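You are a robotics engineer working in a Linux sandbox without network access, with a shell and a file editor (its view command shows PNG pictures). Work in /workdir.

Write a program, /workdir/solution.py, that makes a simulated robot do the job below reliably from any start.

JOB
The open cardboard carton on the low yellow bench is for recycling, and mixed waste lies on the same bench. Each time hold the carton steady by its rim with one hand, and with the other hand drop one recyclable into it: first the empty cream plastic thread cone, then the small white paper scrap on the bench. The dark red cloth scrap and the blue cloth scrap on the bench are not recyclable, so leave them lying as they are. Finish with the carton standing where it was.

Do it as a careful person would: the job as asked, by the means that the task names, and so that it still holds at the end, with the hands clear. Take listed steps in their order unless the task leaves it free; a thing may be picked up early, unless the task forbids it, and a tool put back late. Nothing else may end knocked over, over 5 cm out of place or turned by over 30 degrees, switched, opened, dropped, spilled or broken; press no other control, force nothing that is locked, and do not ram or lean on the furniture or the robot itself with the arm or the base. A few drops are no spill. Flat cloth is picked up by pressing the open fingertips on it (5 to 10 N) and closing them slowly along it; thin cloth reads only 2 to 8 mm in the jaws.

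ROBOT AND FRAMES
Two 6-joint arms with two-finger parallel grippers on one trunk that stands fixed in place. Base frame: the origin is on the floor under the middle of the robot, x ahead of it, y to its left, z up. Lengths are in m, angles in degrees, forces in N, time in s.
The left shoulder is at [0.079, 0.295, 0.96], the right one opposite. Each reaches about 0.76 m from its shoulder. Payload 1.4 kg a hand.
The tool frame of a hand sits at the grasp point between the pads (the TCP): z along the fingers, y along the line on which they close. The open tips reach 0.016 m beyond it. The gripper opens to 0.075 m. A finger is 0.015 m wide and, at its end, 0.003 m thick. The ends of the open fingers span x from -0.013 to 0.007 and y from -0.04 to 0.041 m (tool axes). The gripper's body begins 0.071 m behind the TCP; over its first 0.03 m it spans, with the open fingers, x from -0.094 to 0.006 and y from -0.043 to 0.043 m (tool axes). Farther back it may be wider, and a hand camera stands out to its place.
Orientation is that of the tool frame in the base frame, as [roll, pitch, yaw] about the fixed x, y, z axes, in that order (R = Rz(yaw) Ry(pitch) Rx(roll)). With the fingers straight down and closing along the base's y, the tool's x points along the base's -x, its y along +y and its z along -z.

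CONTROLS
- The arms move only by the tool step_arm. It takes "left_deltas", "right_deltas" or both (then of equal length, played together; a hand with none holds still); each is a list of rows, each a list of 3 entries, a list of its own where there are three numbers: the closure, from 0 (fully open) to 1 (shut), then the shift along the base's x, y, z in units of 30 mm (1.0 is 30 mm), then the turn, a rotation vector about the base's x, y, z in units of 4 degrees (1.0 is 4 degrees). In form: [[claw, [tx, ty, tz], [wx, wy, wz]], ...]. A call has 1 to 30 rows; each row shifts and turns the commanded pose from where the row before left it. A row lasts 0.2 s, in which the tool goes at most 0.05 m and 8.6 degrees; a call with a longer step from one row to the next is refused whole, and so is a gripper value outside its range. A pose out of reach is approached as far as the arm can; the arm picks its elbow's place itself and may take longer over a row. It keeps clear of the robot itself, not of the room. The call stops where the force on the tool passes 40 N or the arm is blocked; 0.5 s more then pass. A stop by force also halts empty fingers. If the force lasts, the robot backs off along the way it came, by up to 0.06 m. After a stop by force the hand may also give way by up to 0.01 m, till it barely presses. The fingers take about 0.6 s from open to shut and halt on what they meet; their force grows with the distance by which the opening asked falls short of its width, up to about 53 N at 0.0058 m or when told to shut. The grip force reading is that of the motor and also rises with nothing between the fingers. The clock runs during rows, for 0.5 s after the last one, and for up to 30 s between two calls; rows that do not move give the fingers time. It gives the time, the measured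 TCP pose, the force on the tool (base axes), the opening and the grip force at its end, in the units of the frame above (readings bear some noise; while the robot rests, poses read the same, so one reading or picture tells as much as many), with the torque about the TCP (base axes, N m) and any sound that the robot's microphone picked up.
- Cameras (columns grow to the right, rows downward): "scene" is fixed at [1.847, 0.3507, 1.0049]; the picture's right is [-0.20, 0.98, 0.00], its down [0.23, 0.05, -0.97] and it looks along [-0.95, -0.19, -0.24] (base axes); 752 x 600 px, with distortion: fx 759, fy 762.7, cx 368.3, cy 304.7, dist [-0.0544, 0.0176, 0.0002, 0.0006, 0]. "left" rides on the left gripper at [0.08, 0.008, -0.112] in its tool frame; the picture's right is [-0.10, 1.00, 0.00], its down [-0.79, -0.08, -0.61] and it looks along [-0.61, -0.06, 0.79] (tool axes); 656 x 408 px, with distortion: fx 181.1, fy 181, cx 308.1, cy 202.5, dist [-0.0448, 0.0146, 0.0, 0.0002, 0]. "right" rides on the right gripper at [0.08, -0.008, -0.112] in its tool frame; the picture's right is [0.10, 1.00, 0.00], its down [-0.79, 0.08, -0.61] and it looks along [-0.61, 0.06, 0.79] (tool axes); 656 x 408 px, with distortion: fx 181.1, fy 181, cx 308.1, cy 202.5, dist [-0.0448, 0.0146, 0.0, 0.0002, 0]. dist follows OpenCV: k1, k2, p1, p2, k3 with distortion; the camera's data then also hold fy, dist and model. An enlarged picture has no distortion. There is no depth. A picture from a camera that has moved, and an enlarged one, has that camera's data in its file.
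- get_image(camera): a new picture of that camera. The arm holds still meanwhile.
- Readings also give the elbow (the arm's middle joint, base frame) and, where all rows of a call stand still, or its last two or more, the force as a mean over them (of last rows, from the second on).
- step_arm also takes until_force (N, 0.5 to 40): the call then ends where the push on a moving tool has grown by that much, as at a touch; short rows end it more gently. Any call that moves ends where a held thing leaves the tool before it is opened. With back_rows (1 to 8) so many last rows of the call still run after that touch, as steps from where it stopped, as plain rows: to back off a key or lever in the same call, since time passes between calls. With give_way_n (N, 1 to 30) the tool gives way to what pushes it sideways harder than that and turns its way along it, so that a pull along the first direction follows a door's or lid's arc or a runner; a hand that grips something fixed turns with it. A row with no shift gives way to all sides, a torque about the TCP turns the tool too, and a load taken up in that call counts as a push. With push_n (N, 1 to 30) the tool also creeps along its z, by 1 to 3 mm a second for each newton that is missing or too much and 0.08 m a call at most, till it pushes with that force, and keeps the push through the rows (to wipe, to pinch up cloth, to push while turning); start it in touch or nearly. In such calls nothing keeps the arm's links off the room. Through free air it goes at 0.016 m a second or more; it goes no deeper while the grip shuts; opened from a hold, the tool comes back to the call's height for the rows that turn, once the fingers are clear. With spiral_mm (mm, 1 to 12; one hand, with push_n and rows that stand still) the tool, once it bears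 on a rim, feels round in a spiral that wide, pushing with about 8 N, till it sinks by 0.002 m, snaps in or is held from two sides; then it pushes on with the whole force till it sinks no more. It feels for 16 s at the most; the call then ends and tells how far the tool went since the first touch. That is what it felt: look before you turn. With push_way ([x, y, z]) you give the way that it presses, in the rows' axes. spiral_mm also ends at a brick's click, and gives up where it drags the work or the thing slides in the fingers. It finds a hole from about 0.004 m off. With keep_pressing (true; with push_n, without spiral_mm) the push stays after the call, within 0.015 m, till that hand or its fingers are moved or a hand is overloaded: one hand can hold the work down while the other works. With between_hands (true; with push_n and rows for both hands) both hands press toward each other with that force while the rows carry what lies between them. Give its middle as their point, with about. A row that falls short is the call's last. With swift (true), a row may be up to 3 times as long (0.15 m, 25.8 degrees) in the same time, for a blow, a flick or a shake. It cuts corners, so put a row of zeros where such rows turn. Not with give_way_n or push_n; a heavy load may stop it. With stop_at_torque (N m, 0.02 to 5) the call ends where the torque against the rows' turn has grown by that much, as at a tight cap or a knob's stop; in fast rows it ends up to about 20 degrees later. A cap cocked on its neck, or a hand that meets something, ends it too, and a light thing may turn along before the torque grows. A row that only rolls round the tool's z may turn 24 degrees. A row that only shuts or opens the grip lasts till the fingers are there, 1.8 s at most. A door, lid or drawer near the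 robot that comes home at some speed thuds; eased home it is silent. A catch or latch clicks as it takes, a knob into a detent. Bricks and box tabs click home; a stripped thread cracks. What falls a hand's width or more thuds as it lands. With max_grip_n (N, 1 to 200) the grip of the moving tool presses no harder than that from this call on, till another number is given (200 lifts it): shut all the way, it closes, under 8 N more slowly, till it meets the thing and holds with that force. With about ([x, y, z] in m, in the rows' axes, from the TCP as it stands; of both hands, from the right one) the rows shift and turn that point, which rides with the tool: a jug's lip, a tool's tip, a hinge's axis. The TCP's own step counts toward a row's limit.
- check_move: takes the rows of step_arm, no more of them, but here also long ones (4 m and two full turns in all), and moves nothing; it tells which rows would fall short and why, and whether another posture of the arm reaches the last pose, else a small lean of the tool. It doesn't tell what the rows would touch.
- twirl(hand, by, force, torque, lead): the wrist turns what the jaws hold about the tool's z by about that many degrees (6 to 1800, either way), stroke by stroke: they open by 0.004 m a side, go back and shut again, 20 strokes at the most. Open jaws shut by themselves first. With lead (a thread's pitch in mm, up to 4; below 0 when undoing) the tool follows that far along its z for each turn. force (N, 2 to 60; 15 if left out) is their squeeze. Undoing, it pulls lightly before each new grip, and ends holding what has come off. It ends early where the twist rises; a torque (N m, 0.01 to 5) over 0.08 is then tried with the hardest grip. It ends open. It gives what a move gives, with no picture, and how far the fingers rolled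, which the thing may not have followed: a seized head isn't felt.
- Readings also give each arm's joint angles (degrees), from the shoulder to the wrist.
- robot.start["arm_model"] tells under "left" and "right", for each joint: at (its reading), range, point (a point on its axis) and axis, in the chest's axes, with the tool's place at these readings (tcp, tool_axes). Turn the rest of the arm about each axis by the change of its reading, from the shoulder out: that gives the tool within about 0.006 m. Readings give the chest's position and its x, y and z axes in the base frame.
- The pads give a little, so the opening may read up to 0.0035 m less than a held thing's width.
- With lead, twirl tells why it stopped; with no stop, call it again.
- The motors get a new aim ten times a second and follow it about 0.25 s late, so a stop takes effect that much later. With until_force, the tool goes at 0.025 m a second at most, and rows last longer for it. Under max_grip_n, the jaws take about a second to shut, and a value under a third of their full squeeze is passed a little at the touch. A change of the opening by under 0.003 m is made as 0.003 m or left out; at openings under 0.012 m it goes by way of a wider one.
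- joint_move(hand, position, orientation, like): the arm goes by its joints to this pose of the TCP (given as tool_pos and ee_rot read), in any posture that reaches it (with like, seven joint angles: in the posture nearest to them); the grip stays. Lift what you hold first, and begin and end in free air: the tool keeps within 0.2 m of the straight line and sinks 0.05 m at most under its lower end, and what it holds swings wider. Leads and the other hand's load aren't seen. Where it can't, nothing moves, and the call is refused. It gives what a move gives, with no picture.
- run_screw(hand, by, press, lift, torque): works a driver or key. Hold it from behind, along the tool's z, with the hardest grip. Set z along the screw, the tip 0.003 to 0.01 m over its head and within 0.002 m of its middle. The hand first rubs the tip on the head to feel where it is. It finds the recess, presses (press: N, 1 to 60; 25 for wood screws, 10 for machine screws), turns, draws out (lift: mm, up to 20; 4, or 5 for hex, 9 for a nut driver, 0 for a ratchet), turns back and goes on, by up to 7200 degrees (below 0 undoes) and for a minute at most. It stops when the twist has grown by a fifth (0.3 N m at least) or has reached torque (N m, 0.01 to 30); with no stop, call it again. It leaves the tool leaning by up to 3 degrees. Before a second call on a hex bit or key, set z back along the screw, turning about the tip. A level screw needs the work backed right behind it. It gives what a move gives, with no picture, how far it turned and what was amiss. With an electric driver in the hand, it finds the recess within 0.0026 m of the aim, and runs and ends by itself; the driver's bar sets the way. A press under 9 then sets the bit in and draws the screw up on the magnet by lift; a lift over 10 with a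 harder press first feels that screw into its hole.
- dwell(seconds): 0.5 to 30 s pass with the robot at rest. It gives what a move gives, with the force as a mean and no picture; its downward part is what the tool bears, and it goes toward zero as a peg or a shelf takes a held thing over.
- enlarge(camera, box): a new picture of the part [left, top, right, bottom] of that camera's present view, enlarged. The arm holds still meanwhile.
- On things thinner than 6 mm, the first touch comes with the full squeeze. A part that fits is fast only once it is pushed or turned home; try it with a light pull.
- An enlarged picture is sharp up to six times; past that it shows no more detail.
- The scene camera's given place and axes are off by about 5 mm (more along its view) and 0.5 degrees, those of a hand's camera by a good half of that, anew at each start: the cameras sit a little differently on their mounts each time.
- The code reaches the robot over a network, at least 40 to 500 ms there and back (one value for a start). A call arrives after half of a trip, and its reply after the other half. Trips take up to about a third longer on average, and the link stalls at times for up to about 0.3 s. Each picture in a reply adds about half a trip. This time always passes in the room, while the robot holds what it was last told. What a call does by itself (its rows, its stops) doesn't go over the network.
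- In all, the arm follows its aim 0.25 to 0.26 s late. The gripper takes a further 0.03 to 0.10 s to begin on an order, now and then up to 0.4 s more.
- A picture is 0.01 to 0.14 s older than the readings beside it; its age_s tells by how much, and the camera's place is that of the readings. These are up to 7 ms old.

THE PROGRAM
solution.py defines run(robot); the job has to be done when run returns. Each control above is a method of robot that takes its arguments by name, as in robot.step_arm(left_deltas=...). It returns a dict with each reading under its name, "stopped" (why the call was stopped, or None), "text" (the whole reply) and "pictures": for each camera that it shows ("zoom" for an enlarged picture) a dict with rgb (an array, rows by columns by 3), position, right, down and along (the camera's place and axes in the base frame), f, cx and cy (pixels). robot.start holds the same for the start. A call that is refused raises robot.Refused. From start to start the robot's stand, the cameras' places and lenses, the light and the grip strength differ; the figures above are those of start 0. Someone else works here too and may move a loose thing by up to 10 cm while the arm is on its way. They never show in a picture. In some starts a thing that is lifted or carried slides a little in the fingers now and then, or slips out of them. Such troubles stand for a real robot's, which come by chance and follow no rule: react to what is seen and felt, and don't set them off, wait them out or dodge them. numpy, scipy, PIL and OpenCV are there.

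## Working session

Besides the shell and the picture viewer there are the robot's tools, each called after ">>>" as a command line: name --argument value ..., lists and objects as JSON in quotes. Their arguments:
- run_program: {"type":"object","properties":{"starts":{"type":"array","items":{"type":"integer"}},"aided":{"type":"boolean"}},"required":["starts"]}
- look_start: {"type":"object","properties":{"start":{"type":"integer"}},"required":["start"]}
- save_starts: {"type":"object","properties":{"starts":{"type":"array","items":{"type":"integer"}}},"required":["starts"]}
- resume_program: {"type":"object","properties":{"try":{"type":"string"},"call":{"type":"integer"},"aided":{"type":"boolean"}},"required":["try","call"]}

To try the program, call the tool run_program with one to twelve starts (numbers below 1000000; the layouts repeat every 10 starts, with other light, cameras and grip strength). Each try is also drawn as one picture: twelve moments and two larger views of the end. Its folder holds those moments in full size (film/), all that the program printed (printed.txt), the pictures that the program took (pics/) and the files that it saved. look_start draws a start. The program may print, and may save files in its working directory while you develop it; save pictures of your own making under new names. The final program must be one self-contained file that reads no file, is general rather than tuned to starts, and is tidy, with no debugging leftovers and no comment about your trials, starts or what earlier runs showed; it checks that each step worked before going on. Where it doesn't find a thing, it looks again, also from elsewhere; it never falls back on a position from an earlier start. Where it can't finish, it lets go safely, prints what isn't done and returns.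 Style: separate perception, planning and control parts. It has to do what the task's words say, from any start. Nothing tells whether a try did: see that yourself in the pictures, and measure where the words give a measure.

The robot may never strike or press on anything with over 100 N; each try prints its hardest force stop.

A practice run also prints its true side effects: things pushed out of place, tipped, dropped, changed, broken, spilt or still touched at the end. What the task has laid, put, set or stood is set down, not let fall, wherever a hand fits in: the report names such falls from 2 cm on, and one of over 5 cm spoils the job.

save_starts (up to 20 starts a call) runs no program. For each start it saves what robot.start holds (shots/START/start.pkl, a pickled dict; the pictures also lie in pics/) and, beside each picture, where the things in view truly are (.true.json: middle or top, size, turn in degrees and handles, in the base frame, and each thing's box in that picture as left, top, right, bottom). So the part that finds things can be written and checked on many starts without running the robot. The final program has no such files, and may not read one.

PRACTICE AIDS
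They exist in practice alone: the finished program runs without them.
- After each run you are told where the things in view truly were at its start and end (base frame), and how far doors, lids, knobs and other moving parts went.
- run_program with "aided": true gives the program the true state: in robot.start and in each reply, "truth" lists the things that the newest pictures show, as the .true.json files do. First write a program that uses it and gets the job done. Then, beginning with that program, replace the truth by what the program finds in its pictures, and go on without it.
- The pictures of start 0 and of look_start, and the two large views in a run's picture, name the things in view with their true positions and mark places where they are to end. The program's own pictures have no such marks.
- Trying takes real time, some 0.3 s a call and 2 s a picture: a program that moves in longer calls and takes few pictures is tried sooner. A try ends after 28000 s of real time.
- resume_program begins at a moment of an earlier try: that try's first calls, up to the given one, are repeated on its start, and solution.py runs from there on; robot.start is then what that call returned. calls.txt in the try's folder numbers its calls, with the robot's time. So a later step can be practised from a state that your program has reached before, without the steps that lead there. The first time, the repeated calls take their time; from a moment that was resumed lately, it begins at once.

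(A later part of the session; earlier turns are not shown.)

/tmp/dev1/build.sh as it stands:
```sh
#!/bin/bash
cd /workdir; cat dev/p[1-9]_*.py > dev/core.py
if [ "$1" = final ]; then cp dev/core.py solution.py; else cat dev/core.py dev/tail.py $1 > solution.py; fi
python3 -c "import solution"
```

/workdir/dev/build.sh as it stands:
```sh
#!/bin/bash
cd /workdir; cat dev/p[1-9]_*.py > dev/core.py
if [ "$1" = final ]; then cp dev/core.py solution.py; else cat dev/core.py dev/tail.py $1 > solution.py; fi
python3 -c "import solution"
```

```bash
cd /workdir && cat dev/tail.py dev/fault.py dev/resume.py dev/tr.sh; ls runs/018_start118; cat runs/018_start118/trace.txt | cut -c1-220 | head -90
```

```text
# ---- development logging
import pickle as _pk, time as _tm, traceback as _tb
np.set_printoptions(precision=3, suppress=True, linewidth=200)
_plain_run = run
_LOG = []; _TXT = []; _VIEWS = []
def _say(*a): _TXT.append(' '.join(str(x) for x in a))
def _pz(p):
    e = Rotation.from_matrix(p.axes @ np.diag([-1., 1, -1])).as_euler('ZXY', degrees=True)
    return f'{(p.origin*1000).round().astype(int)} h{e[0]:.0f} t{-e[2]:.0f} l{e[1]:.1f}'
class _Proxy:
    def __init__(s, r): s.r = r; s.start = r.start; s.Refused = r.Refused; s.n = 0
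    def __getattr__(s, name):
        def f(**k):
            r = getattr(s.r, name)(**k); s.n += 1; _LOG.append((name, k, r))
            if name == 'step_arm':
                h = 'left' if 'left_deltas' in k else 'right'; rows = k[h + '_deltas']
                extra = {a: b for a, b in r.items() if a not in s.start and 'allow' not in a and a != 'truth' and 'mean' not in a}
                _say(f'  #{s.n} t{r["t"]} {h[0]} n{len(rows)} c{rows[-1][0]:.2f} d{(np.sum([x[1] for x in rows],0)*30).round().astype(int)} {({a:b for a,b in k.items() if "deltas" not in a}) or ""} p{r[h+"_tool_pos"]} F{r[h+"_contact_force"]} w{r[h+"_grip_width"]} g{r[h+"_grip_force"]}', r['stopped'] or '', extra or '')
            elif name == 'dwell':
                _say(f'  #{s.n} t{r["t"]} dwell', [(r[h+"_grip_width"], r[h+"_grip_force"]) for h in ('left', 'right')], {a: b for a, b in r.items() if a not in s.start and 'allow' not in a and a != 'truth' and 'mean' not in a} or '')
            elif name in ('get_image', 'enlarge') and 'truth' in r:
                _say(f'  #{s.n} truth', [(o['name'].split()[-1][:4] if 'scrap' not in o['name'] else 'pap', o['centre'], o.get('yaw'), o.get('tilt')) for o in r['truth'] if 'thread' in o['name'] or 'paper' in o['name']])
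            return r
        return f
def _wrap(owner, name, show):
    g = globals(); f = getattr(owner, name) if owner else g[name]
    def w(*a, **k):
        t = _tm.process_time()
        try: r = f(*a, **k)
        except Setback as e: _say(name, 'SETBACK', e); raise
        _say(name, show(a, r), f'({_tm.process_time()-t:.1f}s)'); return r
    setattr(owner, name, w) if owner else g.__setitem__(name, w)
def _ft(a, r):
    return f'#{len(_LOG)} {a[0]} {"inside" if a[2] is CARTON_FLOOR else "bench"} ' + (f'{(r.pose.origin*1000).round(1)} ' + (f'h{heading_of(r.pose.axes[:,0])%90:.0f}' if a[0]==PAPER else '' if r.upright else f'LY{heading_of(r.pose.axes[:,2]):.0f}') if r else 'None')
_wrap(Hand, 'look', lambda a, r: f'#{len(_LOG)} {a[0].side} ' + (f'{a[0].fit.state[:3].round(4).tolist()} {a[0].fit.state[3:].round(1)} q{a[0].fit.quality:.2f} at {_pz(a[0].pose)}' if r else 'LOST'))
_wrap(None, 'find_thing', _ft)
_wrap(Overview, 'carton_change', lambda a, r: f'{(r*[1000,1000,1000,1]).round(1)} q{a[0].fit and a[0].fit.quality:.2f}')
_wrap(None, 'search_carton', lambda a, r: r and f'{r.state} q{r.quality:.2f}')
_wrap(None, 'find_bench', lambda a, r: r and f'{r.origin} {r.axes[:2,0]}')
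_wrap(None, 'find_cloths', lambda a, r: [c.pose.origin[:2] for c in r])
_wrap(Planner, 'choose', lambda a, r: f'{a[3]}: {_pz(r.pose)} open {r.opening} gap {a[0].hand_gaps([r.pose], a[2](r.opening))}')
_wrap(Planner, 'route', lambda a, r: f'{[(p.origin*1000).round().astype(int).tolist() for p in r]} gap {a[0].hand_gaps(between([a[1]]+r,.015,6), np.r_[hand_balls(a[3]), a[4]]).min():.3f}')
def run(robot):
    try: _plain_run(_Proxy(robot))
    except Exception: print(_tb.format_exc()[-700:])
    open('trace.txt', 'w').write('\n'.join(_TXT) + '\n')
    _pk.dump([('start', {}, robot.start)] + _LOG, open('log.pkl', 'wb'))

# ---- development: let go of the load on the way
_rng = None; _count = {}
_steer = Hand.steer; _travel = Job.travel; _recycle = Job.recycle
def _travel2(self, hand, goal, things=(), load=Job.NO_LOAD):
    global _rng
    if _rng is None: _rng = np.random.default_rng(int(hand.robot.start['left_tool_pos'][0] * 1e4))
    name = self.to_do[0]
    if not len(load) or _count.get(name, 0) >= 2 or goal.origin[2] < .2: return _travel(self, hand, goal, things, load)
    _count[name] = _count.get(name, 0) + 1
    poses = between([hand.pose] + self.planner(hand).route(hand.pose, goal, hand.opening, load), .024, 6)
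    k = int(_rng.uniform(.15, .55 if _count[name] == 1 else .75) * len(poses))
    if k: hand.move(poses[:k])
    _say('FAULT', name, k, 'of', len(poses), _pz(hand.pose))
    hand.closure = 1 - min(hand.opening + .012, .075) / .075
    hand.move(poses[k:k + 2]); hand.set_jaws(0)
    raise Setback('let go for a test')
def _recycle2(self, name):
    try: _recycle(self, name)
    except Setback as e: print('FAILED', e); self.withdraw()
Job.travel = _travel2; Job.recycle = _recycle2

# ---- development: begin with the paper
_init = Job.__init__
def _init2(self, robot):
    robot.start['pictures'] = {c: robot.get_image(camera=c)['pictures'][c] for c in ('left', 'right', 'scene')}
    _init(self, robot); self.to_do = [PAPER]
Job.__init__ = _init2
#!/bin/bash
# tr.sh run_start from to
awk -v a="$2" -v b="$3" '{ if (match($0,/#[0-9]+ /)) n=substr($0,RSTART+1,RLENGTH-2)+0; if (n>=a && n<=b) print }' /workdir/runs/$1/trace.txt | sed "s/, /,/g; s/  */ /g; s/ ([0-9.]*s)//; s/\[ /[/g; s/'//g; s/d\[0 0 0\] //" | cut -c1-210
calls.txt
film
film.png
log.pkl
pics
printed.txt
solution.py
trace.txt
  #1 truth [('cart', [0.472, 0.029, 0.501], -84.0, 0), ('cone', [0.552, 0.07, 0.461], -67.0, 0), ('pap', [0.497, 0.169, 0.404], 74.0, 179)]
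  #2 truth [('cart', [0.472, 0.029, 0.501], -84.0, 0), ('cone', [0.552, 0.07, 0.461], -67.0, 0), ('pap', [0.497, 0.169, 0.404], 74.0, 179)]
  #3 truth [('cart', [0.472, 0.029, 0.501], -84.0, 0), ('cone', [0.552, 0.07, 0.461], -67.0, 0), ('pap', [0.497, 0.169, 0.404], 74.0, 179)]
search_carton [ 0.497  0.074  0.393  5.362  0.637 -0.046 -0.001] q0.97 (2.4s)
  #4 truth [('cart', [0.472, 0.029, 0.501], -84.0, 0), ('cone', [0.552, 0.07, 0.461], -67.0, 0), ('pap', [0.497, 0.169, 0.404], 74.0, 179)]
search_carton [ 0.483  0.062  0.4    3.513  1.137  1.864 -0.601] q0.83 (1.1s)
look #4 left [0.4829, 0.0621, 0.3998] [ 3.5  1.1  1.9 -0.6] q0.83 at [-71 175 338] h-6 t-1 l0.6 (1.2s)
  #5 truth [('cart', [0.472, 0.029, 0.501], -84.0, 0), ('cone', [0.552, 0.07, 0.461], -67.0, 0), ('pap', [0.497, 0.169, 0.404], 74.0, 179)]
search_carton [ 0.49   0.065  0.401  6.342 -0.956 -0.671  0.011] q0.91 (1.1s)
look #5 right [0.4896, 0.065, 0.4013] [ 6.3 -1.  -0.7  0. ] q0.91 at [ -64 -168  346] h-5 t1 l-1.1 (1.2s)
find_bench [-0.005 -0.03   0.   ] [ 0.995 -0.105] (0.2s)
choose look at the bench: [-70 170 340] h-5 t-0 l0.0 open 0.075 gap [0.077] (0.0s)
  #6 truth [('cart', [0.472, 0.029, 0.501], -84.0, 0), ('cone', [0.552, 0.07, 0.461], -67.0, 0), ('pap', [0.497, 0.169, 0.404], 74.0, 179)]
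look #6 left [0.4882, 0.065, 0.4] [5.3 1.1 1.8 1.4] q0.82 at [-71 175 338] h-6 t-1 l0.6 (1.5s)
find_thing #6 paper scrap bench [ 11.9 101.8   0. ] h70 (0.0s)
find_cloths [array([0.064, 0.18 ]), array([0.096, 0.104])] (0.0s)
choose look at the bench: [-70 170 340] h-5 t-0 l0.0 open 0.075 gap [0.075] (0.0s)
choose hold the rim: [-94 -74 197] h-0 t25 l0.0 open 0.055 gap [0.014] (0.0s)
  #7 t195.1 r n2 c0.27 d[0 0 0]  p[0.4448, -0.109, 0.7471] F[0.7, -1.2, -0.1] w0.0543 g0.1  
route [[-94, -74, 247]] gap 0.039 (0.0s)
  #8 t197.0 r n6 c0.27 d[-42  91 -99]  p[0.4032, -0.0145, 0.6501] F[1.2, 0.9, 1.8] w0.0543 g0.1  
  #9 truth [('cart', [0.472, 0.029, 0.501], -84.0, 0), ('cone', [0.552, 0.07, 0.461], -67.0, 0), ('pap', [0.497, 0.169, 0.404], 74.0, 179)]
carton_change [-0. -0. -0. -0.] q0.98 (1.3s)
  #10 truth [('cart', [0.472, 0.029, 0.501], -84.0, 0), ('cone', [0.552, 0.07, 0.461], -67.0, 0), ('pap', [0.497, 0.169, 0.404], 74.0, 179)]
look #10 right [0.4899, 0.0656, 0.3999] [ 5.4 -0.2 -0.5 -1.2] q0.92 at [-94 -72 250] h0 t24 l1.1 (1.5s)
  #11 t201.2 r n1 c0.27 d[ 0  1 -1]  p[0.4028, -0.0158, 0.6471] F[-1.5, -1.8, 2.3] w0.0543 g0.1  
  #12 t202.9 r n5 c0.27 d[  0   0 -50]  p[0.4005, -0.0178, 0.5959] F[-3.0, -2.6, 4.8] w0.0543 g0.1  
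  #13 truth [('cart', [0.472, 0.029, 0.501], -84.0, 0), ('cone', [0.552, 0.07, 0.461], -67.0, 0), ('pap', [0.497, 0.169, 0.404], 74.0, 179)]
look #13 right [0.4906, 0.0659, 0.3995] [ 5.4 -0.  -0.7 -1.3] q0.90 at [-98 -75 196] h0 t24 l0.2 (1.4s)
  #14 t205.5 r n1 c0.27 d[1 0 0]  p[0.4029, -0.0166, 0.5947] F[-4.6, -4.2, 5.1] w0.0543 g0.1  
  #15 t206.4 r n1 c0.27 d[1 0 1]  p[0.4031, -0.0157, 0.5953] F[-1.8, -1.4, 1.1] w0.0543 g0.1  
  #16 t209.8 r n2 c1.00 d[0 0 0] {'max_grip_n': 7.5} p[0.4037, -0.0173, 0.5953] F[-0.5, -0.4, 1.5] w0.0231 g7.5  
  #17 t210.9 dwell [(0.0748, 0.0), (0.0231, 8.0)] 
  #18 truth [('cart', [0.472, 0.031, 0.501], -85.0, 0), ('cone', [0.552, 0.071, 0.462], -67.0, 0), ('pap', [0.497, 0.169, 0.404], 74.0, 179)]
carton_change [ 0.4  1.5  0.  -0.4] q0.96 (1.5s)
choose take the paper scrap: [  6 108  23] h-7 t20 l-21.0 open 0.0 gap [0.025] (0.1s)
  #19 t218.4 l n2 c1.00 d[0 0 0]  p[0.3995, 0.2328, 0.7371] F[2.0, 0.2, -1.8] w0.0004 g0.1  
route [[-18, 139, 93]] gap 0.044 (0.0s)
  #20 t221.3 l n11 c1.00 d[  56  -32 -245]  p[0.4607, 0.1992, 0.4996] F[-3.0, 0.1, 4.9] w0.0004 g0.1  
  #21 truth [('cart', [0.472, 0.031, 0.501], -85.0, 0), ('cone', [0.552, 0.071, 0.462], -67.0, 0), ('pap', [0.497, 0.169, 0.404], 74.0, 179)]
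look #21 left [0.4914, 0.0684, 0.4] [5.3 1.  2.3 1.5] q1.00 at [-18 133 100] h-7 t20 l-20.8 (0.9s)
find_thing #21 paper scrap bench [ 10.8 100.4   0. ] h70 (0.0s)
find_cloths [array([0.063, 0.179]), array([0.096, 0.103])] (0.0s)
  #22 t223.4 l n1 c1.00 d[2 2 0]  p[0.4637, 0.2002, 0.5001] F[-2.1, 0.3, 3.3] w0.0004 g0.0  
choose slide the paper scrap to: [-38 171  18] h-7 t30 l0.0 open 0.0 gap [0.051] (0.0s)
  #23 t225.3 l n6 c1.00 d[ 21 -22 -56]  p[0.4863, 0.1793, 0.445] F[-6.5, 1.1, 7.5] w0.0004 g0.2  
  #24 t226.2 l n1 c1.00 d[ 0 -3 -4]  p[0.4871, 0.1764, 0.4405] F[0.2, 0.5, 0.0] w0.0004 g0.0  
  #25 t227.1 l n1 c1.00 d[-1 -1 -4]  p[0.4865, 0.1755, 0.4369] F[-2.0, 0.4, 4.9] w0.0004 g0.0  
  #26 t228.0 l n1 c1.00 d[ 0  0 -4]  p[0.4864, 0.1753, 0.4328] F[-3.0, 1.4, 4.5] w0.0004 g0.0  
  #27 t228.9 l n1 c1.00 d[ 0  0 -4]  p[0.4852, 0.1753, 0.4289] F[-4.1, 1.5, 3.8] w0.0004 g0.1  
  #28 t229.8 l n1 c1.00 d[ 1  0 -4]  p[0.4887, 0.1744, 0.4272] F[-4.2, 0.4, 6.2] w0.0004 g0.0  
  #29 t230.7 l n1 c1.00 d[-2  1 -4]  p[0.4897, 0.1741, 0.4263] F[-4.4, 1.8, 9.8] w0.0004 g0.2  
  #30 t234.2 l n14 c1.00 d[-53  61  -8]  p[0.4634, 0.2218, 0.4273] F[1.7, -1.7, 3.0] w0.0004 g0.1  
  #31 t236.5 l n8 c1.00 d[-30  -2  83]  p[0.3911, 0.237, 0.4855] F[1.3, 0.4, -3.1] w0.0004 g0.2  
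  #32 truth [('cart', [0.472, 0.031, 0.501], -85.0, 0), ('cone', [0.552, 0.071, 0.462], -67.0, 0), ('pap', [0.479, 0.216, 0.404], 72.0, 179)]
look #32 left [0.4903, 0.0658, 0.4021] [5.3 0.1 2.3 1.6] q0.93 at [-83 180  83] h-7 t30 l-1.4 (1.0s)
find_thing #32 paper scrap bench [ -3.4 149.1   0. ] h66 (0.0s)
find_cloths [array([0.059, 0.179])] (0.0s)
choose take the paper scrap: [-14 154  13] h-24 t39 l0.0 open 0.05 gap [0.016] (0.0s)
  #33 t239.5 l n2 c0.33 d[0 0 0]  p[0.3909, 0.237, 0.4862] F[-0.3, 1.2, -2.7] w0.0501 g0.0  
route [[-48, 169, 59]] gap 0.026 (0.0s)
  #34 t241.0 l n4 c0.33 d[ 29  -7 -26]  p[0.4291, 0.2283, 0.4675] F[1.0, -0.9, 4.3] w0.0501 g0.1  
  #35 truth [('cart', [0.472, 0.031, 0.501], -85.0, 0), ('cone', [0.552, 0.071, 0.462], -67.0, 0), ('pap', [0.479, 0.216, 0.404], 72.0, 179)]
look #35 left [0.4905, 0.068, 0.4045] [ 5.3 -0.7  2.1  1.2] q0.94 at [-46 165  63] h-25 t41 l-1.1 (1.0s)
find_thing #35 paper scrap bench [ -6. 150.   0.] h66 (0.0s)
find_cloths [array([0.056, 0.179]), array([0.09 , 0.103])] (0.0s)
  #36 t243.2 l n1 c0.33 d[-3  3  2]  p[0.4238, 0.2308, 0.4665] F[0.4, 0.4, -0.4] w0.0501 g0.1  
  #37 t245.0 l n5 c0.33 d[ 36 -12 -31]  p[0.4645, 0.219, 0.4408] F[-1.5, 1.3, 4.0] w0.0501 g0.0  
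  #38 truth [('cart', [0.472, 0.031, 0.501], -85.0, 0), ('cone', [0.552, 0.071, 0.462], -67.0, 0), ('pap', [0.479, 0.216, 0.404], 72.0, 179)]
look #38 left [0.4904, 0.0671, 0.4052] [ 5.3 -0.6  2.1  1.6] q0.92 at [-12 154  36] h-24 t41 l-0.1 (0.9s)
find_thing #38 paper scrap bench [ -6.8 149.3   0. ] h66 (0.0s)
find_cloths [array([0.054, 0.179]), array([0.087, 0.103])] (0.0s)
  #39 t247.1 l n1 c0.33 d[-4  0 -4]  p[0.4577, 0.2197, 0.4351] F[-0.5, 0.1, 3.1] w0.0501 g0.0  
  #40 t248.0 l n1 c0.33 d[ 1 -1 -4]  p[0.4607, 0.2191, 0.4327] F[-0.7, 0.9, 3.5] w0.0501 g0.1  
  #41 t248.9 l n1 c0.33 d[-1  0 -4]  p[0.4598, 0.2182, 0.4282] F[-1.0, 1.3, 4.7] w0.0501 g0.0  
  #42 t249.8 l n1 c0.33 d[-1  0 -4]  p[0.4588, 0.2187, 0.4243] F[-0.8, -0.4, 4.5] w0.0501 g0.0  
  #43 t250.7 l n1 c0.33 d[ 0  0 -4]  p[0.4597, 0.2183, 0.4209] F[-0.5, 0.1, 4.8] w0.0501 g0.0  
  #44 t251.6 l n1 c0.33 d[-1  0 -4]  p[0.4608, 0.2178, 0.42] F[-5.4, 1.3, 13.6] w0.0499 g0.0  
  #45 t254.1 l n2 c1.00 d[0 0 0] {'max_grip_n': 5.0} p[0.4637, 0.2169, 0.4203] F[-0.6, 0.4, 5.0] w0.0303 g7.3  
  #46 t255.3 dwell [(0.0303, 6.7), (0.0229, 6.8)] 
  #47 t256.8 l n4 c1.00 d[-13   4  32]  p[0.4347, 0.2241, 0.4399] F[-0.2, -0.8, -5.1] w0.0303 g7.1  
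choose let go over the carton: [ 60   0 200] h-30 t15 l0.0 open 0.0303 gap [0.029] (0.0s)
route [[-41, 162, 259], [49, 7, 259], [60, 0, 259]] gap 0.033 (0.5s)
  #48 t262.3 l n19 c1.00 d[ 109 -152  223]  p[0.5529, 0.0715, 0.6719] F[-10.5, 5.2, 4.3] w0.0303 g7.4  
  #49 t264.0 l n5 c1.00 d[  0   0 -59]  p[0.551, 0.0722, 0.613] F[-4.7, 3.2, 2.0] w0.0303 g7.4  
  #50 t265.1 l n2 c1.00 d[-1  0 -6]  p[0.5497, 0.0723, 0.6061] F[-6.8, 3.4, 4.1] w0.0303 g7.2  
  #51 t266.9 l n2 c0.30 d[0 0 0]  p[0.55, 0.0731, 0.6059] F[-1.4, 1.9, 1.1] w0.0524 g0.0  
  #52 t269.0 dwell [(0.0524, 0.0), (0.0229, 7.2)] 
  #53 t270.3 l n3 c0.30 d[ 1  0 65]  p[0.5501, 0.0734, 0.6615] F[9.2, -3.9, -4.5] w0.0524 g0.0  
choose look at the bench: [-70 170 340] h-5 t-0 l0.0 open 0.075 gap [0.072] (0.0s)
```

```bash
cd /workdir && dev/build.sh && (time python3 dev/t3.py 0 40 2>&1 | tail -48 | cut -c1-200)
```

```text
0 [-4 5 -1]6 q95 [-3 -6 -1]6 q89 [-1 -7 3]6 q98 B[-3 -6]-0 c[-84,-187][-85,-185] p[-58,161] 1
1 [17 -8 -4]6 q96 [-3 1 1]6 q88 [-5 -4 -1]6 q92 B[-4 3]0 c[-84,-186][-86,-184] p[-56,162] 0
2 [1 -1 -2]6 q98 [-4 3 0]6 q84 [-5 2 -2]6 q92 B[-3 0]-0 c[-85,-187][-85,-185] p[-58,161] 1
3 [8 -2 -1]6 q97 [-4 -2 4]6 q93 [-1 -3 0]6 q94 B[-2 0]-0 c[-84,-187][-85,-185] p[-58,162] 2
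4 [7 -14 -2]7 q97 [-2 6 5]7 q89 [-8 10 4]7 q91 B[-11 3]1 c[-84,-186][-84,-185] p[-57,162] 0
5 [-2 5 -3]6 q98 [-7 -1 -1]6 q92 [-2 -6 0]6 q95 B[-6 1]-0 c[-84,-187][-85,-185] p[-58,162] 1
6 [8 2 0]6 q100 [-5 4 1]6 q88 [0 -6 0]6 q95 B[-12 3]0 c[-85,-186][-83,-185] p[-59,161] 2
7 [1 -9 -6]7 q96 [4 6 3]7 q91 [-3 -2 -3]7 q86 B[2 8]1 c[-83,-187][-84,-186] p[-58,161] 0
8 [5 -5 -6]6 q99 [-4 -2 0]6 q93 [-5 -3 2]6 q95 B[-11 -8]0 c[-85,-187][-85,-185] p[-58,162][-59,165] 1
9 [-14 -1 -4]7 q96 [-1 6 2]7 q98 [-9 1 5]7 q88 B[-10 0]1 c[-83,-186][-85,-186] p[-57,161] 0
10 [15 11 1]6 q98 [-5 3 2]6 q86 [0 -9 1]6 q91 B[-5 3]-0 c[-84,-187][-83,-185] p[-59,161] 2
11 [2 8 3]6 q98 [1 6 3]6 q83 [-3 -3 -1]6 q91 B[0 9]0 c[-83,-187][-84,-184] p[-58,161] 0
12 [-1 4 -3]6 q100 [-4 3 -3]6 q87 [-4 2 -2]6 q88 B[1 5]-0 c[-84,-187][-83,-184] p[-57,161] 2
13 [7 13 0]5 q97 [-1 -4 -4]5 q90 [0 -8 2]5 q91 B[0 -7]-1 c[-84,-187][-84,-185] p[-58,161][-58,168] 1
14 [3 3 -6]6 q99 [1 3 -3]6 q93 [-4 6 2]6 q90 B[-5 3]0 c[-85,-187][-85,-187] p[-58,162] 1
15 [0 -1 -4]6 q98 [-3 -4 4]6 q92 [-5 -6 0]6 q96 B[-1 -4]0 c[-84,-187][-83,-185] p[-58,161] 1
16 [0 10 -1]6 q98 [-7 1 2]6 q90 [3 -8 0]6 q94 B[-13 0]-0 c[-85,-186][-84,-186] p[-59,160] 2
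17 [3 3 -1]6 q99 [-1 2 0]6 q92 [-3 -3 2]6 q94 B[2 11]-0 c[-84,-186][-84,-185] p[-58,162] 1
18 [2 6 -5]6 q97 [-3 -1 -1]6 q86 [-2 -3 -2]6 q95 B[-8 -9]-0 c[-84,-187][-84,-185] p[-58,161] 1
19 [-1 11 1]6 q97 [-3 4 3]6 q94 [-5 1 3]6 q92 B[-11 -4]-0 c[-84,-187][-86,-185] p[-57,162] 1
20 [-2 1 -1]6 q97 [-4 -5 1]6 q95 [-3 -8 0]6 q95 B[-7 -5]0 c[-84,-187][-84,-185] p[-59,161] 2
21 [9 -5 1]6 q99 [-3 1 0]6 q95 [-7 -4 -2]6 q85 B[-6 1]0 c[-83,-186][-86,-184] p[-56,162] 0
22 [3 -7 -1]7 q99 [0 4 -3]7 q94 [-9 3 3]7 q92 B[-5 5]1 c[-85,-187][-84,-185] p[-58,162] 1
23 [-12 12 -9]6 q97 [-2 -9 -1]6 q86 [-1 -3 -1]6 q95 B[-3 -10]-0 c[-84,-186][-83,-186] p[-59,161] 1
24 [-3 4 -3]6 q98 [0 3 -3]6 q91 [-4 5 2]6 q90 B[-2 2]-0 c[-84,-186][-85,-185] p[-58,161] 1
25 [10 6 0]6 q99 [0 -5 -3]6 q88 [2 -5 -3]6 q82 B[-1 -4]0 c[-84,-186][-83,-187] p[-59,160] 0
26 [7 2 -2]6 q99 [-5 -2 -4]6 q89 [1 -9 -2]6 q90 B[-10 -5]0 c[-84,-187][-85,-186] p[-59,161] 1
27 [3 -3 -6]6 q97 [3 4 1]6 q95 [-5 -3 5]6 q95 B[2 9]0 c[-84,-187][-84,-185] p[-57,162] 0
28 [-4 5 -7]6 q97 [-3 -4 2]6 q93 [-3 -3 -3]6 q90 B[-12 -13]-0 c[-85,-187][-84,-186] p[-58,161][-59,163] 1
29 [-1 2 -3]6 q99 [-3 2 -5]6 q91 [-4 0 -2]6 q97 B[-11 0]-0 c[-84,-186][-85,-186] p[-58,162] 1
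30 [11 -4 5]6 q99 [-4 -5 0]6 q83 [-2 -8 -1]6 q97 B[-6 -7]0 c[-85,-186] p[-58,161] 0
31 [2 8 -1]6 q99 [-1 2 -3]6 q92 [-1 -4 3]6 q84 B[-2 3]0 c[-85,-187][-84,-185] p[-57,161] 1
32 [-2 -3 3]6 q100 [1 4 -5]6 q94 [-8 3 4]6 q94 B[2 6]0 c[-84,-186][-85,-185] p[-57,162] 1
33 [9 13 -1]5 q99 [-6 -3 12]5 q89 [2 -5 0]5 q89 B[0 -1]-1 c[-84,-187][-84,-185] p[-59,161] 2
34 [11 8 2]6 q96 [-2 3 -9]6 q94 [-2 5 5]6 q95 B[-10 -1]-0 c[-84,-186][-85,-186] p[-57,162] 1
35 [-5 3 -8]6 q98 [-2 -1 1]6 q95 [-1 -5 1]6 q93 B[0 3]0 c[-84,-187][-84,-185] p[-59,161] 2
36 [8 12 -6]6 q95 [-4 -2 -3]6 q86 [-1 -8 -3]6 q92 B[-9 -5]-0 c[-85,-187] p[-58,161] 1
37 [7 0 -1]6 q97 [2 5 2]6 q95 [-4 -2 1]6 q86 B[3 11]0 c[-83,-186][-85,-185] p[-57,162] 1
38 [-2 -3 -5]6 q98 [-6 1 -1]6 q83 [-4 -4 1]6 q87 B[-12 -5]-0 c[-84,-187][-82,-184] p[-57,162] 1
39 [-8 5 -3]6 q95 [-4 3 2]6 q95 [-5 2 -1]6 q95 B[-12 -1]-0 c[-84,-188][-84,-186] p[-58,162] 0
real	3m3.044s
user	5m56.475s
sys	0m4.033s
```

```bash
cd /workdir && dev/build.sh && grep -n -i "debug\|open(\|pickle" dev/core.py; awk 'length>120' dev/core.py | wc -l; python3 -m pyflakes dev/core.py 2>&1 | head
```

```text
0
python3.13: No module named pyflakes
```

>>> run_program --starts '[130,131,132,133,134,135,136,137,138,139,140,141]'

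```text
start 130: the program ran to its end; ended at 158 s after 85 calls; force stops 0; side effects: none; picture: runs/019_start130/film.png
truly, at the start (base frame, m): open thread carton middle [0.422, 0.028, 0.501], turned -84.0 degrees; empty thread cone middle [0.38, -0.13, 0.457], turned -90.0 degrees; paper scrap middle [0.37, 0.22, 0.404], turned -90.0 degrees; cloth scrap middle [0.49, 0.25, 0.403], turned -90.0 degrees; cloth scrap middle [0.529, 0.18, 0.403], turned -90.0 degrees; coverstitch machine stitch dial middle [0.32, 0.5, 0.88], turned to 70.0 degrees (shut 0.0, open 140.0); coverstitch machine third tension knob middle [0.26, 0.509, 0.999], turned to 90.0 degrees (shut 0.0, open 180.0); coverstitch machine second tension knob middle [0.21, 0.509, 1.002], turned to 90.0 degrees (shut 0.0, open 180.0); coverstitch machine hand wheel middle [0.397, 0.57, 0.93], turned to -0.0 degrees (shut 0.0, open 360.0); coverstitch machine power switch middle [0.35, 0.39, 0.639], turned to 0.0 degrees (shut 0.0, open 90.0); coverstitch machine looper cover middle [0.19, 0.478, 0.772], turned to 0.0 degrees (shut 0.0, open 85.0); coverstitch machine first tension knob middle [0.16, 0.509, 1.005], turned to 90.0 degrees (shut 0.0, open 180.0); coverstitch machine needle bar middle [0.07, 0.55, 0.886], slid to 0.0 (shut 0.0, open 0.024); coverstitch machine presser foot middle [0.07, 0.565, 0.863], slid to 0.012 (shut 0.0, open 0.012)
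truly, at the end (base frame, m): open thread carton middle [0.422, 0.028, 0.501], turned -84.0 degrees; empty thread cone middle [0.507, 0.067, 0.461], turned -72.0 degrees; paper scrap middle [0.472, 0.095, 0.408], turned -129.0 degrees; cloth scrap middle [0.49, 0.25, 0.403], turned -90.0 degrees; cloth scrap middle [0.529, 0.18, 0.403], turned -90.0 degrees; coverstitch machine power switch middle [0.35, 0.39, 0.639], turned to 0.0 degrees (shut 0.0, open 90.0); coverstitch machine looper cover middle [0.19, 0.478, 0.772], turned to 0.0 degrees (shut 0.0, open 85.0); coverstitch machine stitch dial middle [0.32, 0.5, 0.88], turned to 70.0 degrees (shut 0.0, open 140.0); coverstitch machine third tension knob middle [0.26, 0.509, 0.999], turned to 90.0 degrees (shut 0.0, open 180.0); coverstitch machine hand wheel middle [0.397, 0.57, 0.93], turned to -0.0 degrees (shut 0.0, open 360.0); coverstitch machine second tension knob middle [0.21, 0.509, 1.002], turned to 90.0 degrees (shut 0.0, open 180.0); bundle bench middle [0.445, 0.035, 0.29], turned -90.0 degrees; coverstitch machine first tension knob middle [0.16, 0.509, 1.005], turned to 90.0 degrees (shut 0.0, open 180.0)
truly, parts that move: coverstitch machine stitch dial turns from 0 (shut) to 140 (open) degrees: 70 at the start, 70 to 70 on the way, 70 at the end; coverstitch machine third tension knob turns from 0 (shut) to 180 (open) degrees: 90 at the start, 90 to 90 on the way, 90 at the end; coverstitch machine second tension knob turns from 0 (shut) to 180 (open) degrees: 90 at the start, 90 to 90 on the way, 90 at the end; coverstitch machine hand wheel turns from 0 (shut) to 360 (open) degrees: -0 at the start, -0 to -0 on the way, -0 at the end; coverstitch machine power switch turns from 0 (shut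) to 90 (open) degrees: 0 at the start, 0 to 0 on the way, 0 at the end; coverstitch machine looper cover turns from 0 (shut) to 85 (open) degrees: 0 at the start, 0 to 0 on the way, 0 at the end; coverstitch machine first tension knob turns from 0 (shut) to 180 (open) degrees: 90 at the start, 90 to 90 on the way, 90 at the end; coverstitch machine needle bar slides from 0 (shut) to 24 (open) mm: 0 at the start, 0 to 0 on the way, 0 at the end

start 131: the program ran to its end; ended at 165 s after 83 calls; force stops 0; side effects: none; picture: runs/019_start131/film.png
truly, at the start (base frame, m): open thread carton middle [0.522, 0.028, 0.501], turned -84.0 degrees; empty thread cone middle [0.48, -0.13, 0.457], turned -90.0 degrees; paper scrap middle [0.47, 0.22, 0.404], turned -90.0 degrees; cloth scrap middle [0.59, 0.25, 0.403], turned -90.0 degrees; cloth scrap middle [0.629, 0.18, 0.403], turned -90.0 degrees; coverstitch machine power switch middle [0.45, 0.39, 0.639], turned to 0.0 degrees (shut 0.0, open 90.0); coverstitch machine stitch dial middle [0.42, 0.5, 0.88], turned to 70.0 degrees (shut 0.0, open 140.0); coverstitch machine looper cover middle [0.29, 0.478, 0.772], turned to 0.0 degrees (shut 0.0, open 85.0); coverstitch machine hand wheel middle [0.497, 0.57, 0.93], turned to -0.0 degrees (shut 0.0, open 360.0)
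truly, at the end (base frame, m): open thread carton middle [0.522, 0.029, 0.501], turned -84.0 degrees; empty thread cone middle [0.624, 0.083, 0.461], turned -67.0 degrees; paper scrap middle [0.58, 0.033, 0.408], turned 16.0 degrees; cloth scrap middle [0.59, 0.25, 0.403], turned -90.0 degrees; cloth scrap middle [0.629, 0.18, 0.403], turned -90.0 degrees; coverstitch machine power switch middle [0.45, 0.39, 0.639], turned to 0.0 degrees (shut 0.0, open 90.0); bundle bench middle [0.545, 0.035, 0.29], turned -90.0 degrees
truly, parts that move: coverstitch machine power switch turns from 0 (shut) to 90 (open) degrees: 0 at the start, 0 to 0 on the way, 0 at the end; coverstitch machine stitch dial turns from 0 (shut) to 140 (open) degrees: 70 at the start, 70 to 70 on the way, 70 at the end; coverstitch machine looper cover turns from 0 (shut) to 85 (open) degrees: 0 at the start, 0 to 0 on the way, 0 at the end; coverstitch machine hand wheel turns from 0 (shut) to 360 (open) degrees: -0 at the start, -0 to -0 on the way, -0 at the end

start 132: the program ran to its end; ended at 160 s after 82 calls; force stops 0; side effects: none; picture: runs/019_start132/film.png
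truly, at the start (base frame, m): open thread carton middle [0.472, 0.028, 0.501], turned -84.0 degrees; empty thread cone middle [0.43, -0.13, 0.457], turned -90.0 degrees; paper scrap middle [0.42, 0.22, 0.404], turned -90.0 degrees; cloth scrap middle [0.54, 0.25, 0.403], turned -90.0 degrees; cloth scrap middle [0.579, 0.18, 0.403], turned -90.0 degrees; coverstitch machine stitch dial middle [0.37, 0.5, 0.88], turned to 70.0 degrees (shut 0.0, open 140.0); coverstitch machine power switch middle [0.4, 0.39, 0.639], turned to 0.0 degrees (shut 0.0, open 90.0); coverstitch machine looper cover middle [0.24, 0.478, 0.772], turned to 0.0 degrees (shut 0.0, open 85.0); coverstitch machine third tension knob middle [0.31, 0.509, 0.999], turned to 90.0 degrees (shut 0.0, open 180.0); coverstitch machine second tension knob middle [0.26, 0.509, 1.002], turned to 90.0 degrees (shut 0.0, open 180.0); coverstitch machine first tension knob middle [0.21, 0.509, 1.005], turned to 90.0 degrees (shut 0.0, open 180.0); coverstitch machine needle bar middle [0.12, 0.55, 0.886], slid to 0.0 (shut 0.0, open 0.024); coverstitch machine presser foot middle [0.12, 0.565, 0.863], slid to 0.012 (shut 0.0, open 0.012)
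truly, at the end (base frame, m): open thread carton middle [0.472, 0.029, 0.501], turned -84.0 degrees; empty thread cone middle [0.584, 0.088, 0.461], turned -91.0 degrees; paper scrap middle [0.521, 0.077, 0.408], turned 26.0 degrees; cloth scrap middle [0.54, 0.25, 0.403], turned -90.0 degrees; cloth scrap middle [0.579, 0.18, 0.403], turned -90.0 degrees; coverstitch machine power switch middle [0.4, 0.39, 0.639], turned to 0.0 degrees (shut 0.0, open 90.0); coverstitch machine looper cover middle [0.24, 0.478, 0.772], turned to 0.0 degrees (shut 0.0, open 85.0); coverstitch machine stitch dial middle [0.37, 0.5, 0.88], turned to 70.0 degrees (shut 0.0, open 140.0); coverstitch machine third tension knob middle [0.31, 0.509, 0.999], turned to 90.0 degrees (shut 0.0, open 180.0); coverstitch machine second tension knob middle [0.26, 0.509, 1.002], turned to 90.0 degrees (shut 0.0, open 180.0); bundle bench middle [0.495, 0.035, 0.29], turned -90.0 degrees; coverstitch machine first tension knob middle [0.21, 0.509, 1.005], turned to 90.0 degrees (shut 0.0, open 180.0)
truly, parts that move: coverstitch machine stitch dial turns from 0 (shut) to 140 (open) degrees: 70 at the start, 70 to 70 on the way, 70 at the end; coverstitch machine power switch turns from 0 (shut) to 90 (open) degrees: 0 at the start, 0 to 0 on the way, 0 at the end; coverstitch machine looper cover turns from 0 (shut) to 85 (open) degrees: 0 at the start, 0 to 0 on the way, 0 at the end; coverstitch machine third tension knob turns from 0 (shut) to 180 (open) degrees: 90 at the start, 90 to 90 on the way, 90 at the end; coverstitch machine second tension knob turns from 0 (shut) to 180 (open) degrees: 90 at the start, 90 to 90 on the way, 90 at the end; coverstitch machine first tension knob turns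 from 0 (shut) to 180 (open) degrees: 90 at the start, 90 to 90 on the way, 90 at the end; coverstitch machine needle bar slides from 0 (shut) to 24 (open) mm: 0 at the start, 0 to 0 on the way, 0 at the end; coverstitch machine presser foot slides from 0 (shut) to 12 (open) mm: 12 at the start, 12 to 12 on the way, 12 at the end

start 133: the program ran to its end; ended at 141 s after 82 calls; force stops 0; side effects: none; picture: runs/019_start133/film.png
truly, at the start (base frame, m): open thread carton middle [0.422, 0.028, 0.501], turned -84.0 degrees; empty thread cone middle [0.38, -0.13, 0.457], turned -90.0 degrees; paper scrap middle [0.37, 0.22, 0.404], turned -90.0 degrees; cloth scrap middle [0.49, 0.25, 0.403], turned -90.0 degrees; cloth scrap middle [0.529, 0.18, 0.403], turned -90.0 degrees; coverstitch machine stitch dial middle [0.32, 0.5, 0.88], turned to 70.0 degrees (shut 0.0, open 140.0); coverstitch machine power switch middle [0.35, 0.39, 0.639], turned to 0.0 degrees (shut 0.0, open 90.0); coverstitch machine third tension knob middle [0.26, 0.509, 0.999], turned to 90.0 degrees (shut 0.0, open 180.0); coverstitch machine hand wheel middle [0.397, 0.57, 0.93], turned to -0.0 degrees (shut 0.0, open 360.0); coverstitch machine looper cover middle [0.19, 0.478, 0.772], turned to 0.0 degrees (shut 0.0, open 85.0); coverstitch machine second tension knob middle [0.21, 0.509, 1.002], turned to 90.0 degrees (shut 0.0, open 180.0); coverstitch machine first tension knob middle [0.16, 0.509, 1.005], turned to 90.0 degrees (shut 0.0, open 180.0); coverstitch machine needle bar middle [0.07, 0.55, 0.886], slid to 0.0 (shut 0.0, open 0.024); coverstitch machine presser foot middle [0.07, 0.565, 0.863], slid to 0.012 (shut 0.0, open 0.012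)
truly, at the end (base frame, m): open thread carton middle [0.422, 0.029, 0.501], turned -84.0 degrees; empty thread cone middle [0.505, 0.066, 0.461], turned -93.0 degrees; paper scrap middle [0.473, 0.1, 0.408], turned -145.0 degrees; cloth scrap middle [0.49, 0.25, 0.403], turned -90.0 degrees; cloth scrap middle [0.529, 0.18, 0.403], turned -90.0 degrees; coverstitch machine power switch middle [0.35, 0.39, 0.639], turned to 0.0 degrees (shut 0.0, open 90.0); coverstitch machine looper cover middle [0.19, 0.478, 0.772], turned to 0.0 degrees (shut 0.0, open 85.0); coverstitch machine stitch dial middle [0.32, 0.5, 0.88], turned to 70.0 degrees (shut 0.0, open 140.0); coverstitch machine third tension knob middle [0.26, 0.509, 0.999], turned to 90.0 degrees (shut 0.0, open 180.0); coverstitch machine hand wheel middle [0.397, 0.57, 0.93], turned to -0.0 degrees (shut 0.0, open 360.0); coverstitch machine second tension knob middle [0.21, 0.509, 1.002], turned to 90.0 degrees (shut 0.0, open 180.0); bundle bench middle [0.445, 0.035, 0.29], turned -90.0 degrees; coverstitch machine first tension knob middle [0.16, 0.509, 1.005], turned to 90.0 degrees (shut 0.0, open 180.0)
truly, parts that move: coverstitch machine stitch dial turns from 0 (shut) to 140 (open) degrees: 70 at the start, 70 to 70 on the way, 70 at the end; coverstitch machine power switch turns from 0 (shut) to 90 (open) degrees: 0 at the start, 0 to 0 on the way, 0 at the end; coverstitch machine third tension knob turns from 0 (shut) to 180 (open) degrees: 90 at the start, 90 to 90 on the way, 90 at the end; coverstitch machine hand wheel turns from 0 (shut) to 360 (open) degrees: -0 at the start, -0 to -0 on the way, -0 at the end; coverstitch machine looper cover turns from 0 (shut) to 85 (open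) degrees: 0 at the start, 0 to 0 on the way, 0 at the end; coverstitch machine second tension knob turns from 0 (shut) to 180 (open) degrees: 90 at the start, 90 to 90 on the way, 90 at the end; coverstitch machine first tension knob turns from 0 (shut) to 180 (open) degrees: 90 at the start, 90 to 90 on the way, 90 at the end; coverstitch machine needle bar slides from 0 (shut) to 24 (open) mm: 0 at the start, 0 to 0 on the way, 0 at the end

start 134: the program ran to its end; ended at 167 s after 86 calls; force stops 0; side effects: none; picture: runs/019_start134/film.png
truly, at the start (base frame, m): open thread carton middle [0.522, 0.028, 0.501], turned -84.0 degrees; empty thread cone middle [0.48, -0.13, 0.457], turned -90.0 degrees; paper scrap middle [0.47, 0.22, 0.404], turned -90.0 degrees; cloth scrap middle [0.59, 0.25, 0.403], turned -90.0 degrees; cloth scrap middle [0.629, 0.18, 0.403], turned -90.0 degrees; coverstitch machine looper cover middle [0.29, 0.478, 0.772], turned to 0.0 degrees (shut 0.0, open 85.0); coverstitch machine power switch middle [0.45, 0.39, 0.639], turned to 0.0 degrees (shut 0.0, open 90.0); coverstitch machine stitch dial middle [0.42, 0.5, 0.88], turned to 70.0 degrees (shut 0.0, open 140.0); coverstitch machine third tension knob middle [0.36, 0.509, 0.999], turned to 90.0 degrees (shut 0.0, open 180.0); coverstitch machine second tension knob middle [0.31, 0.509, 1.002], turned to 90.0 degrees (shut 0.0, open 180.0); coverstitch machine first tension knob middle [0.26, 0.509, 1.005], turned to 90.0 degrees (shut 0.0, open 180.0); coverstitch machine needle bar middle [0.17, 0.55, 0.886], slid to 0.0 (shut 0.0, open 0.024); coverstitch machine presser foot middle [0.17, 0.565, 0.863], slid to 0.012 (shut 0.0, open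 0.012); coverstitch machine hand wheel middle [0.497, 0.57, 0.93], turned to -0.0 degrees (shut 0.0, open 360.0)
truly, at the end (base frame, m): open thread carton middle [0.522, 0.029, 0.501], turned -84.0 degrees; empty thread cone middle [0.635, 0.069, 0.461], turned -66.0 degrees; paper scrap middle [0.586, 0.074, 0.408], turned -123.0 degrees; cloth scrap middle [0.59, 0.25, 0.403], turned -90.0 degrees; cloth scrap middle [0.629, 0.18, 0.403], turned -90.0 degrees; coverstitch machine power switch middle [0.45, 0.39, 0.639], turned to 0.0 degrees (shut 0.0, open 90.0); coverstitch machine looper cover middle [0.29, 0.478, 0.772], turned to 0.0 degrees (shut 0.0, open 85.0); coverstitch machine stitch dial middle [0.42, 0.5, 0.88], turned to 70.0 degrees (shut 0.0, open 140.0); coverstitch machine third tension knob middle [0.36, 0.509, 0.999], turned to 90.0 degrees (shut 0.0, open 180.0); coverstitch machine second tension knob middle [0.31, 0.509, 1.002], turned to 90.0 degrees (shut 0.0, open 180.0); bundle bench middle [0.545, 0.035, 0.29], turned -90.0 degrees; coverstitch machine first tension knob middle [0.26, 0.509, 1.005], turned to 90.0 degrees (shut 0.0, open 180.0)
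truly, parts that move: coverstitch machine looper cover turns from 0 (shut) to 85 (open) degrees: 0 at the start, 0 to 0 on the way, 0 at the end; coverstitch machine power switch turns from 0 (shut) to 90 (open) degrees: 0 at the start, 0 to 0 on the way, 0 at the end; coverstitch machine stitch dial turns from 0 (shut) to 140 (open) degrees: 70 at the start, 70 to 70 on the way, 70 at the end; coverstitch machine third tension knob turns from 0 (shut) to 180 (open) degrees: 90 at the start, 90 to 90 on the way, 90 at the end; coverstitch machine second tension knob turns from 0 (shut) to 180 (open) degrees: 90 at the start, 90 to 90 on the way, 90 at the end; coverstitch machine first tension knob turns from 0 (shut) to 180 (open) degrees: 90 at the start, 90 to 90 on the way, 90 at the end; coverstitch machine needle bar slides from 0 (shut) to 24 (open) mm: 0 at the start, 0 to 0 on the way, 0 at the end; coverstitch machine presser foot slides from 0 (shut) to 12 (open) mm: 12 at the start, 12 to 12 on the way, 12 at the end

start 135: the program ran to its end; ended at 164 s after 84 calls; force stops 0; side effects: none; picture: runs/019_start135/film.png
truly, at the start (base frame, m): open thread carton middle [0.472, 0.028, 0.501], turned -84.0 degrees; empty thread cone middle [0.43, -0.13, 0.457], turned -90.0 degrees; paper scrap middle [0.42, 0.22, 0.404], turned -90.0 degrees; cloth scrap middle [0.54, 0.25, 0.403], turned -90.0 degrees; cloth scrap middle [0.579, 0.18, 0.403], turned -90.0 degrees; coverstitch machine stitch dial middle [0.37, 0.5, 0.88], turned to 70.0 degrees (shut 0.0, open 140.0); coverstitch machine power switch middle [0.4, 0.39, 0.639], turned to 0.0 degrees (shut 0.0, open 90.0); coverstitch machine looper cover middle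 [0.24, 0.478, 0.772], turned to 0.0 degrees (shut 0.0, open 85.0); coverstitch machine third tension knob middle [0.31, 0.509, 0.999], turned to 90.0 degrees (shut 0.0, open 180.0); coverstitch machine second tension knob middle [0.26, 0.509, 1.002], turned to 90.0 degrees (shut 0.0, open 180.0); coverstitch machine first tension knob middle [0.21, 0.509, 1.005], turned to 90.0 degrees (shut 0.0, open 180.0); coverstitch machine hand wheel middle [0.447, 0.57, 0.93], turned to -0.0 degrees (shut 0.0, open 360.0); coverstitch machine needle bar middle [0.12, 0.55, 0.886], slid to 0.0 (shut 0.0, open 0.024); coverstitch machine presser foot middle [0.12, 0.565, 0.863], slid to 0.012 (shut 0.0, open 0.012)
truly, at the end (base frame, m): open thread carton middle [0.471, 0.028, 0.501], turned -84.0 degrees; empty thread cone middle [0.55, 0.074, 0.461], turned -96.0 degrees; paper scrap middle [0.556, 0.075, 0.523], turned -116.0 degrees; cloth scrap middle [0.54, 0.25, 0.403], turned -90.0 degrees; cloth scrap middle [0.579, 0.18, 0.403], turned -90.0 degrees; coverstitch machine power switch middle [0.4, 0.39, 0.639], turned to 0.0 degrees (shut 0.0, open 90.0); coverstitch machine looper cover middle [0.24, 0.478, 0.772], turned to 0.0 degrees (shut 0.0, open 85.0); coverstitch machine stitch dial middle [0.37, 0.5, 0.88], turned to 70.0 degrees (shut 0.0, open 140.0); coverstitch machine third tension knob middle [0.31, 0.509, 0.999], turned to 90.0 degrees (shut 0.0, open 180.0); coverstitch machine hand wheel middle [0.447, 0.57, 0.93], turned to -0.0 degrees (shut 0.0, open 360.0); bundle bench middle [0.495, 0.035, 0.29], turned -90.0 degrees; coverstitch machine second tension knob middle [0.26, 0.509, 1.002], turned to 90.0 degrees (shut 0.0, open 180.0); coverstitch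 machine first tension knob middle [0.21, 0.509, 1.005], turned to 90.0 degrees (shut 0.0, open 180.0)
truly, parts that move: coverstitch machine stitch dial turns from 0 (shut) to 140 (open) degrees: 70 at the start, 70 to 70 on the way, 70 at the end; coverstitch machine power switch turns from 0 (shut) to 90 (open) degrees: 0 at the start, 0 to 0 on the way, 0 at the end; coverstitch machine looper cover turns from 0 (shut) to 85 (open) degrees: 0 at the start, 0 to 0 on the way, 0 at the end; coverstitch machine third tension knob turns from 0 (shut) to 180 (open) degrees: 90 at the start, 90 to 90 on the way, 90 at the end; coverstitch machine second tension knob turns from 0 (shut) to 180 (open) degrees: 90 at the start, 90 to 90 on the way, 90 at the end; coverstitch machine first tension knob turns from 0 (shut) to 180 (open) degrees: 90 at the start, 90 to 90 on the way, 90 at the end; coverstitch machine hand wheel turns from 0 (shut) to 360 (open) degrees: -0 at the start, -0 to -0 on the way, -0 at the end; coverstitch machine needle bar slides from 0 (shut) to 24 (open) mm: 0 at the start, 0 to 0 on the way, 0 at the end

start 136: the program ran to its end; ended at 146 s after 81 calls; force stops 0; side effects: none; picture: runs/019_start136/film.png
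truly, at the start (base frame, m): open thread carton middle [0.422, 0.028, 0.501], turned -84.0 degrees; empty thread cone middle [0.38, -0.13, 0.457], turned -90.0 degrees; paper scrap middle [0.37, 0.22, 0.404], turned -90.0 degrees; cloth scrap middle [0.49, 0.25, 0.403], turned -90.0 degrees; cloth scrap middle [0.529, 0.18, 0.403], turned -90.0 degrees; coverstitch machine stitch dial middle [0.32, 0.5, 0.88], turned to 70.0 degrees (shut 0.0, open 140.0); coverstitch machine power switch middle [0.35, 0.39, 0.639], turned to 0.0 degrees (shut 0.0, open 90.0); coverstitch machine third tension knob middle [0.26, 0.509, 0.999], turned to 90.0 degrees (shut 0.0, open 180.0); coverstitch machine hand wheel middle [0.397, 0.57, 0.93], turned to -0.0 degrees (shut 0.0, open 360.0); coverstitch machine second tension knob middle [0.21, 0.509, 1.002], turned to 90.0 degrees (shut 0.0, open 180.0); coverstitch machine looper cover middle [0.19, 0.478, 0.772], turned to 0.0 degrees (shut 0.0, open 85.0); coverstitch machine first tension knob middle [0.16, 0.509, 1.005], turned to 90.0 degrees (shut 0.0, open 180.0)
truly, at the end (base frame, m): open thread carton middle [0.421, 0.03, 0.501], turned -85.0 degrees; empty thread cone middle [0.496, 0.074, 0.461], turned -93.0 degrees; paper scrap middle [0.529, 0.111, 0.408], turned -130.0 degrees; cloth scrap middle [0.49, 0.25, 0.403], turned -90.0 degrees; cloth scrap middle [0.529, 0.18, 0.403], turned -90.0 degrees; coverstitch machine power switch middle [0.35, 0.39, 0.639], turned to 0.0 degrees (shut 0.0, open 90.0); coverstitch machine looper cover middle [0.19, 0.478, 0.772], turned to 0.0 degrees (shut 0.0, open 85.0); coverstitch machine stitch dial middle [0.32, 0.5, 0.88], turned to 70.0 degrees (shut 0.0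, open 140.0); coverstitch machine third tension knob middle [0.26, 0.509, 0.999], turned to 90.0 degrees (shut 0.0, open 180.0); coverstitch machine hand wheel middle [0.397, 0.57, 0.93], turned to -0.0 degrees (shut 0.0, open 360.0); coverstitch machine second tension knob middle [0.21, 0.509, 1.002], turned to 90.0 degrees (shut 0.0, open 180.0); bundle bench middle [0.445, 0.035, 0.29], turned -90.0 degrees; coverstitch machine first tension knob middle [0.16, 0.509, 1.005], turned to 90.0 degrees (shut 0.0, open 180.0)
truly, parts that move: coverstitch machine stitch dial turns from 0 (shut) to 140 (open) degrees: 70 at the start, 70 to 70 on the way, 70 at the end; coverstitch machine power switch turns from 0 (shut) to 90 (open) degrees: 0 at the start, 0 to 0 on the way, 0 at the end; coverstitch machine third tension knob turns from 0 (shut) to 180 (open) degrees: 90 at the start, 90 to 90 on the way, 90 at the end; coverstitch machine hand wheel turns from 0 (shut) to 360 (open) degrees: -0 at the start, -0 to -0 on the way, -0 at the end; coverstitch machine second tension knob turns from 0 (shut) to 180 (open) degrees: 90 at the start, 90 to 90 on the way, 90 at the end; coverstitch machine looper cover turns from 0 (shut) to 85 (open) degrees: 0 at the start, 0 to 0 on the way, 0 at the end; coverstitch machine first tension knob turns from 0 (shut) to 180 (open) degrees: 90 at the start, 90 to 90 on the way, 90 at the end

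start 137: the program ran to its end; ended at 150 s after 83 calls; force stops 0; side effects: none; picture: runs/019_start137/film.png
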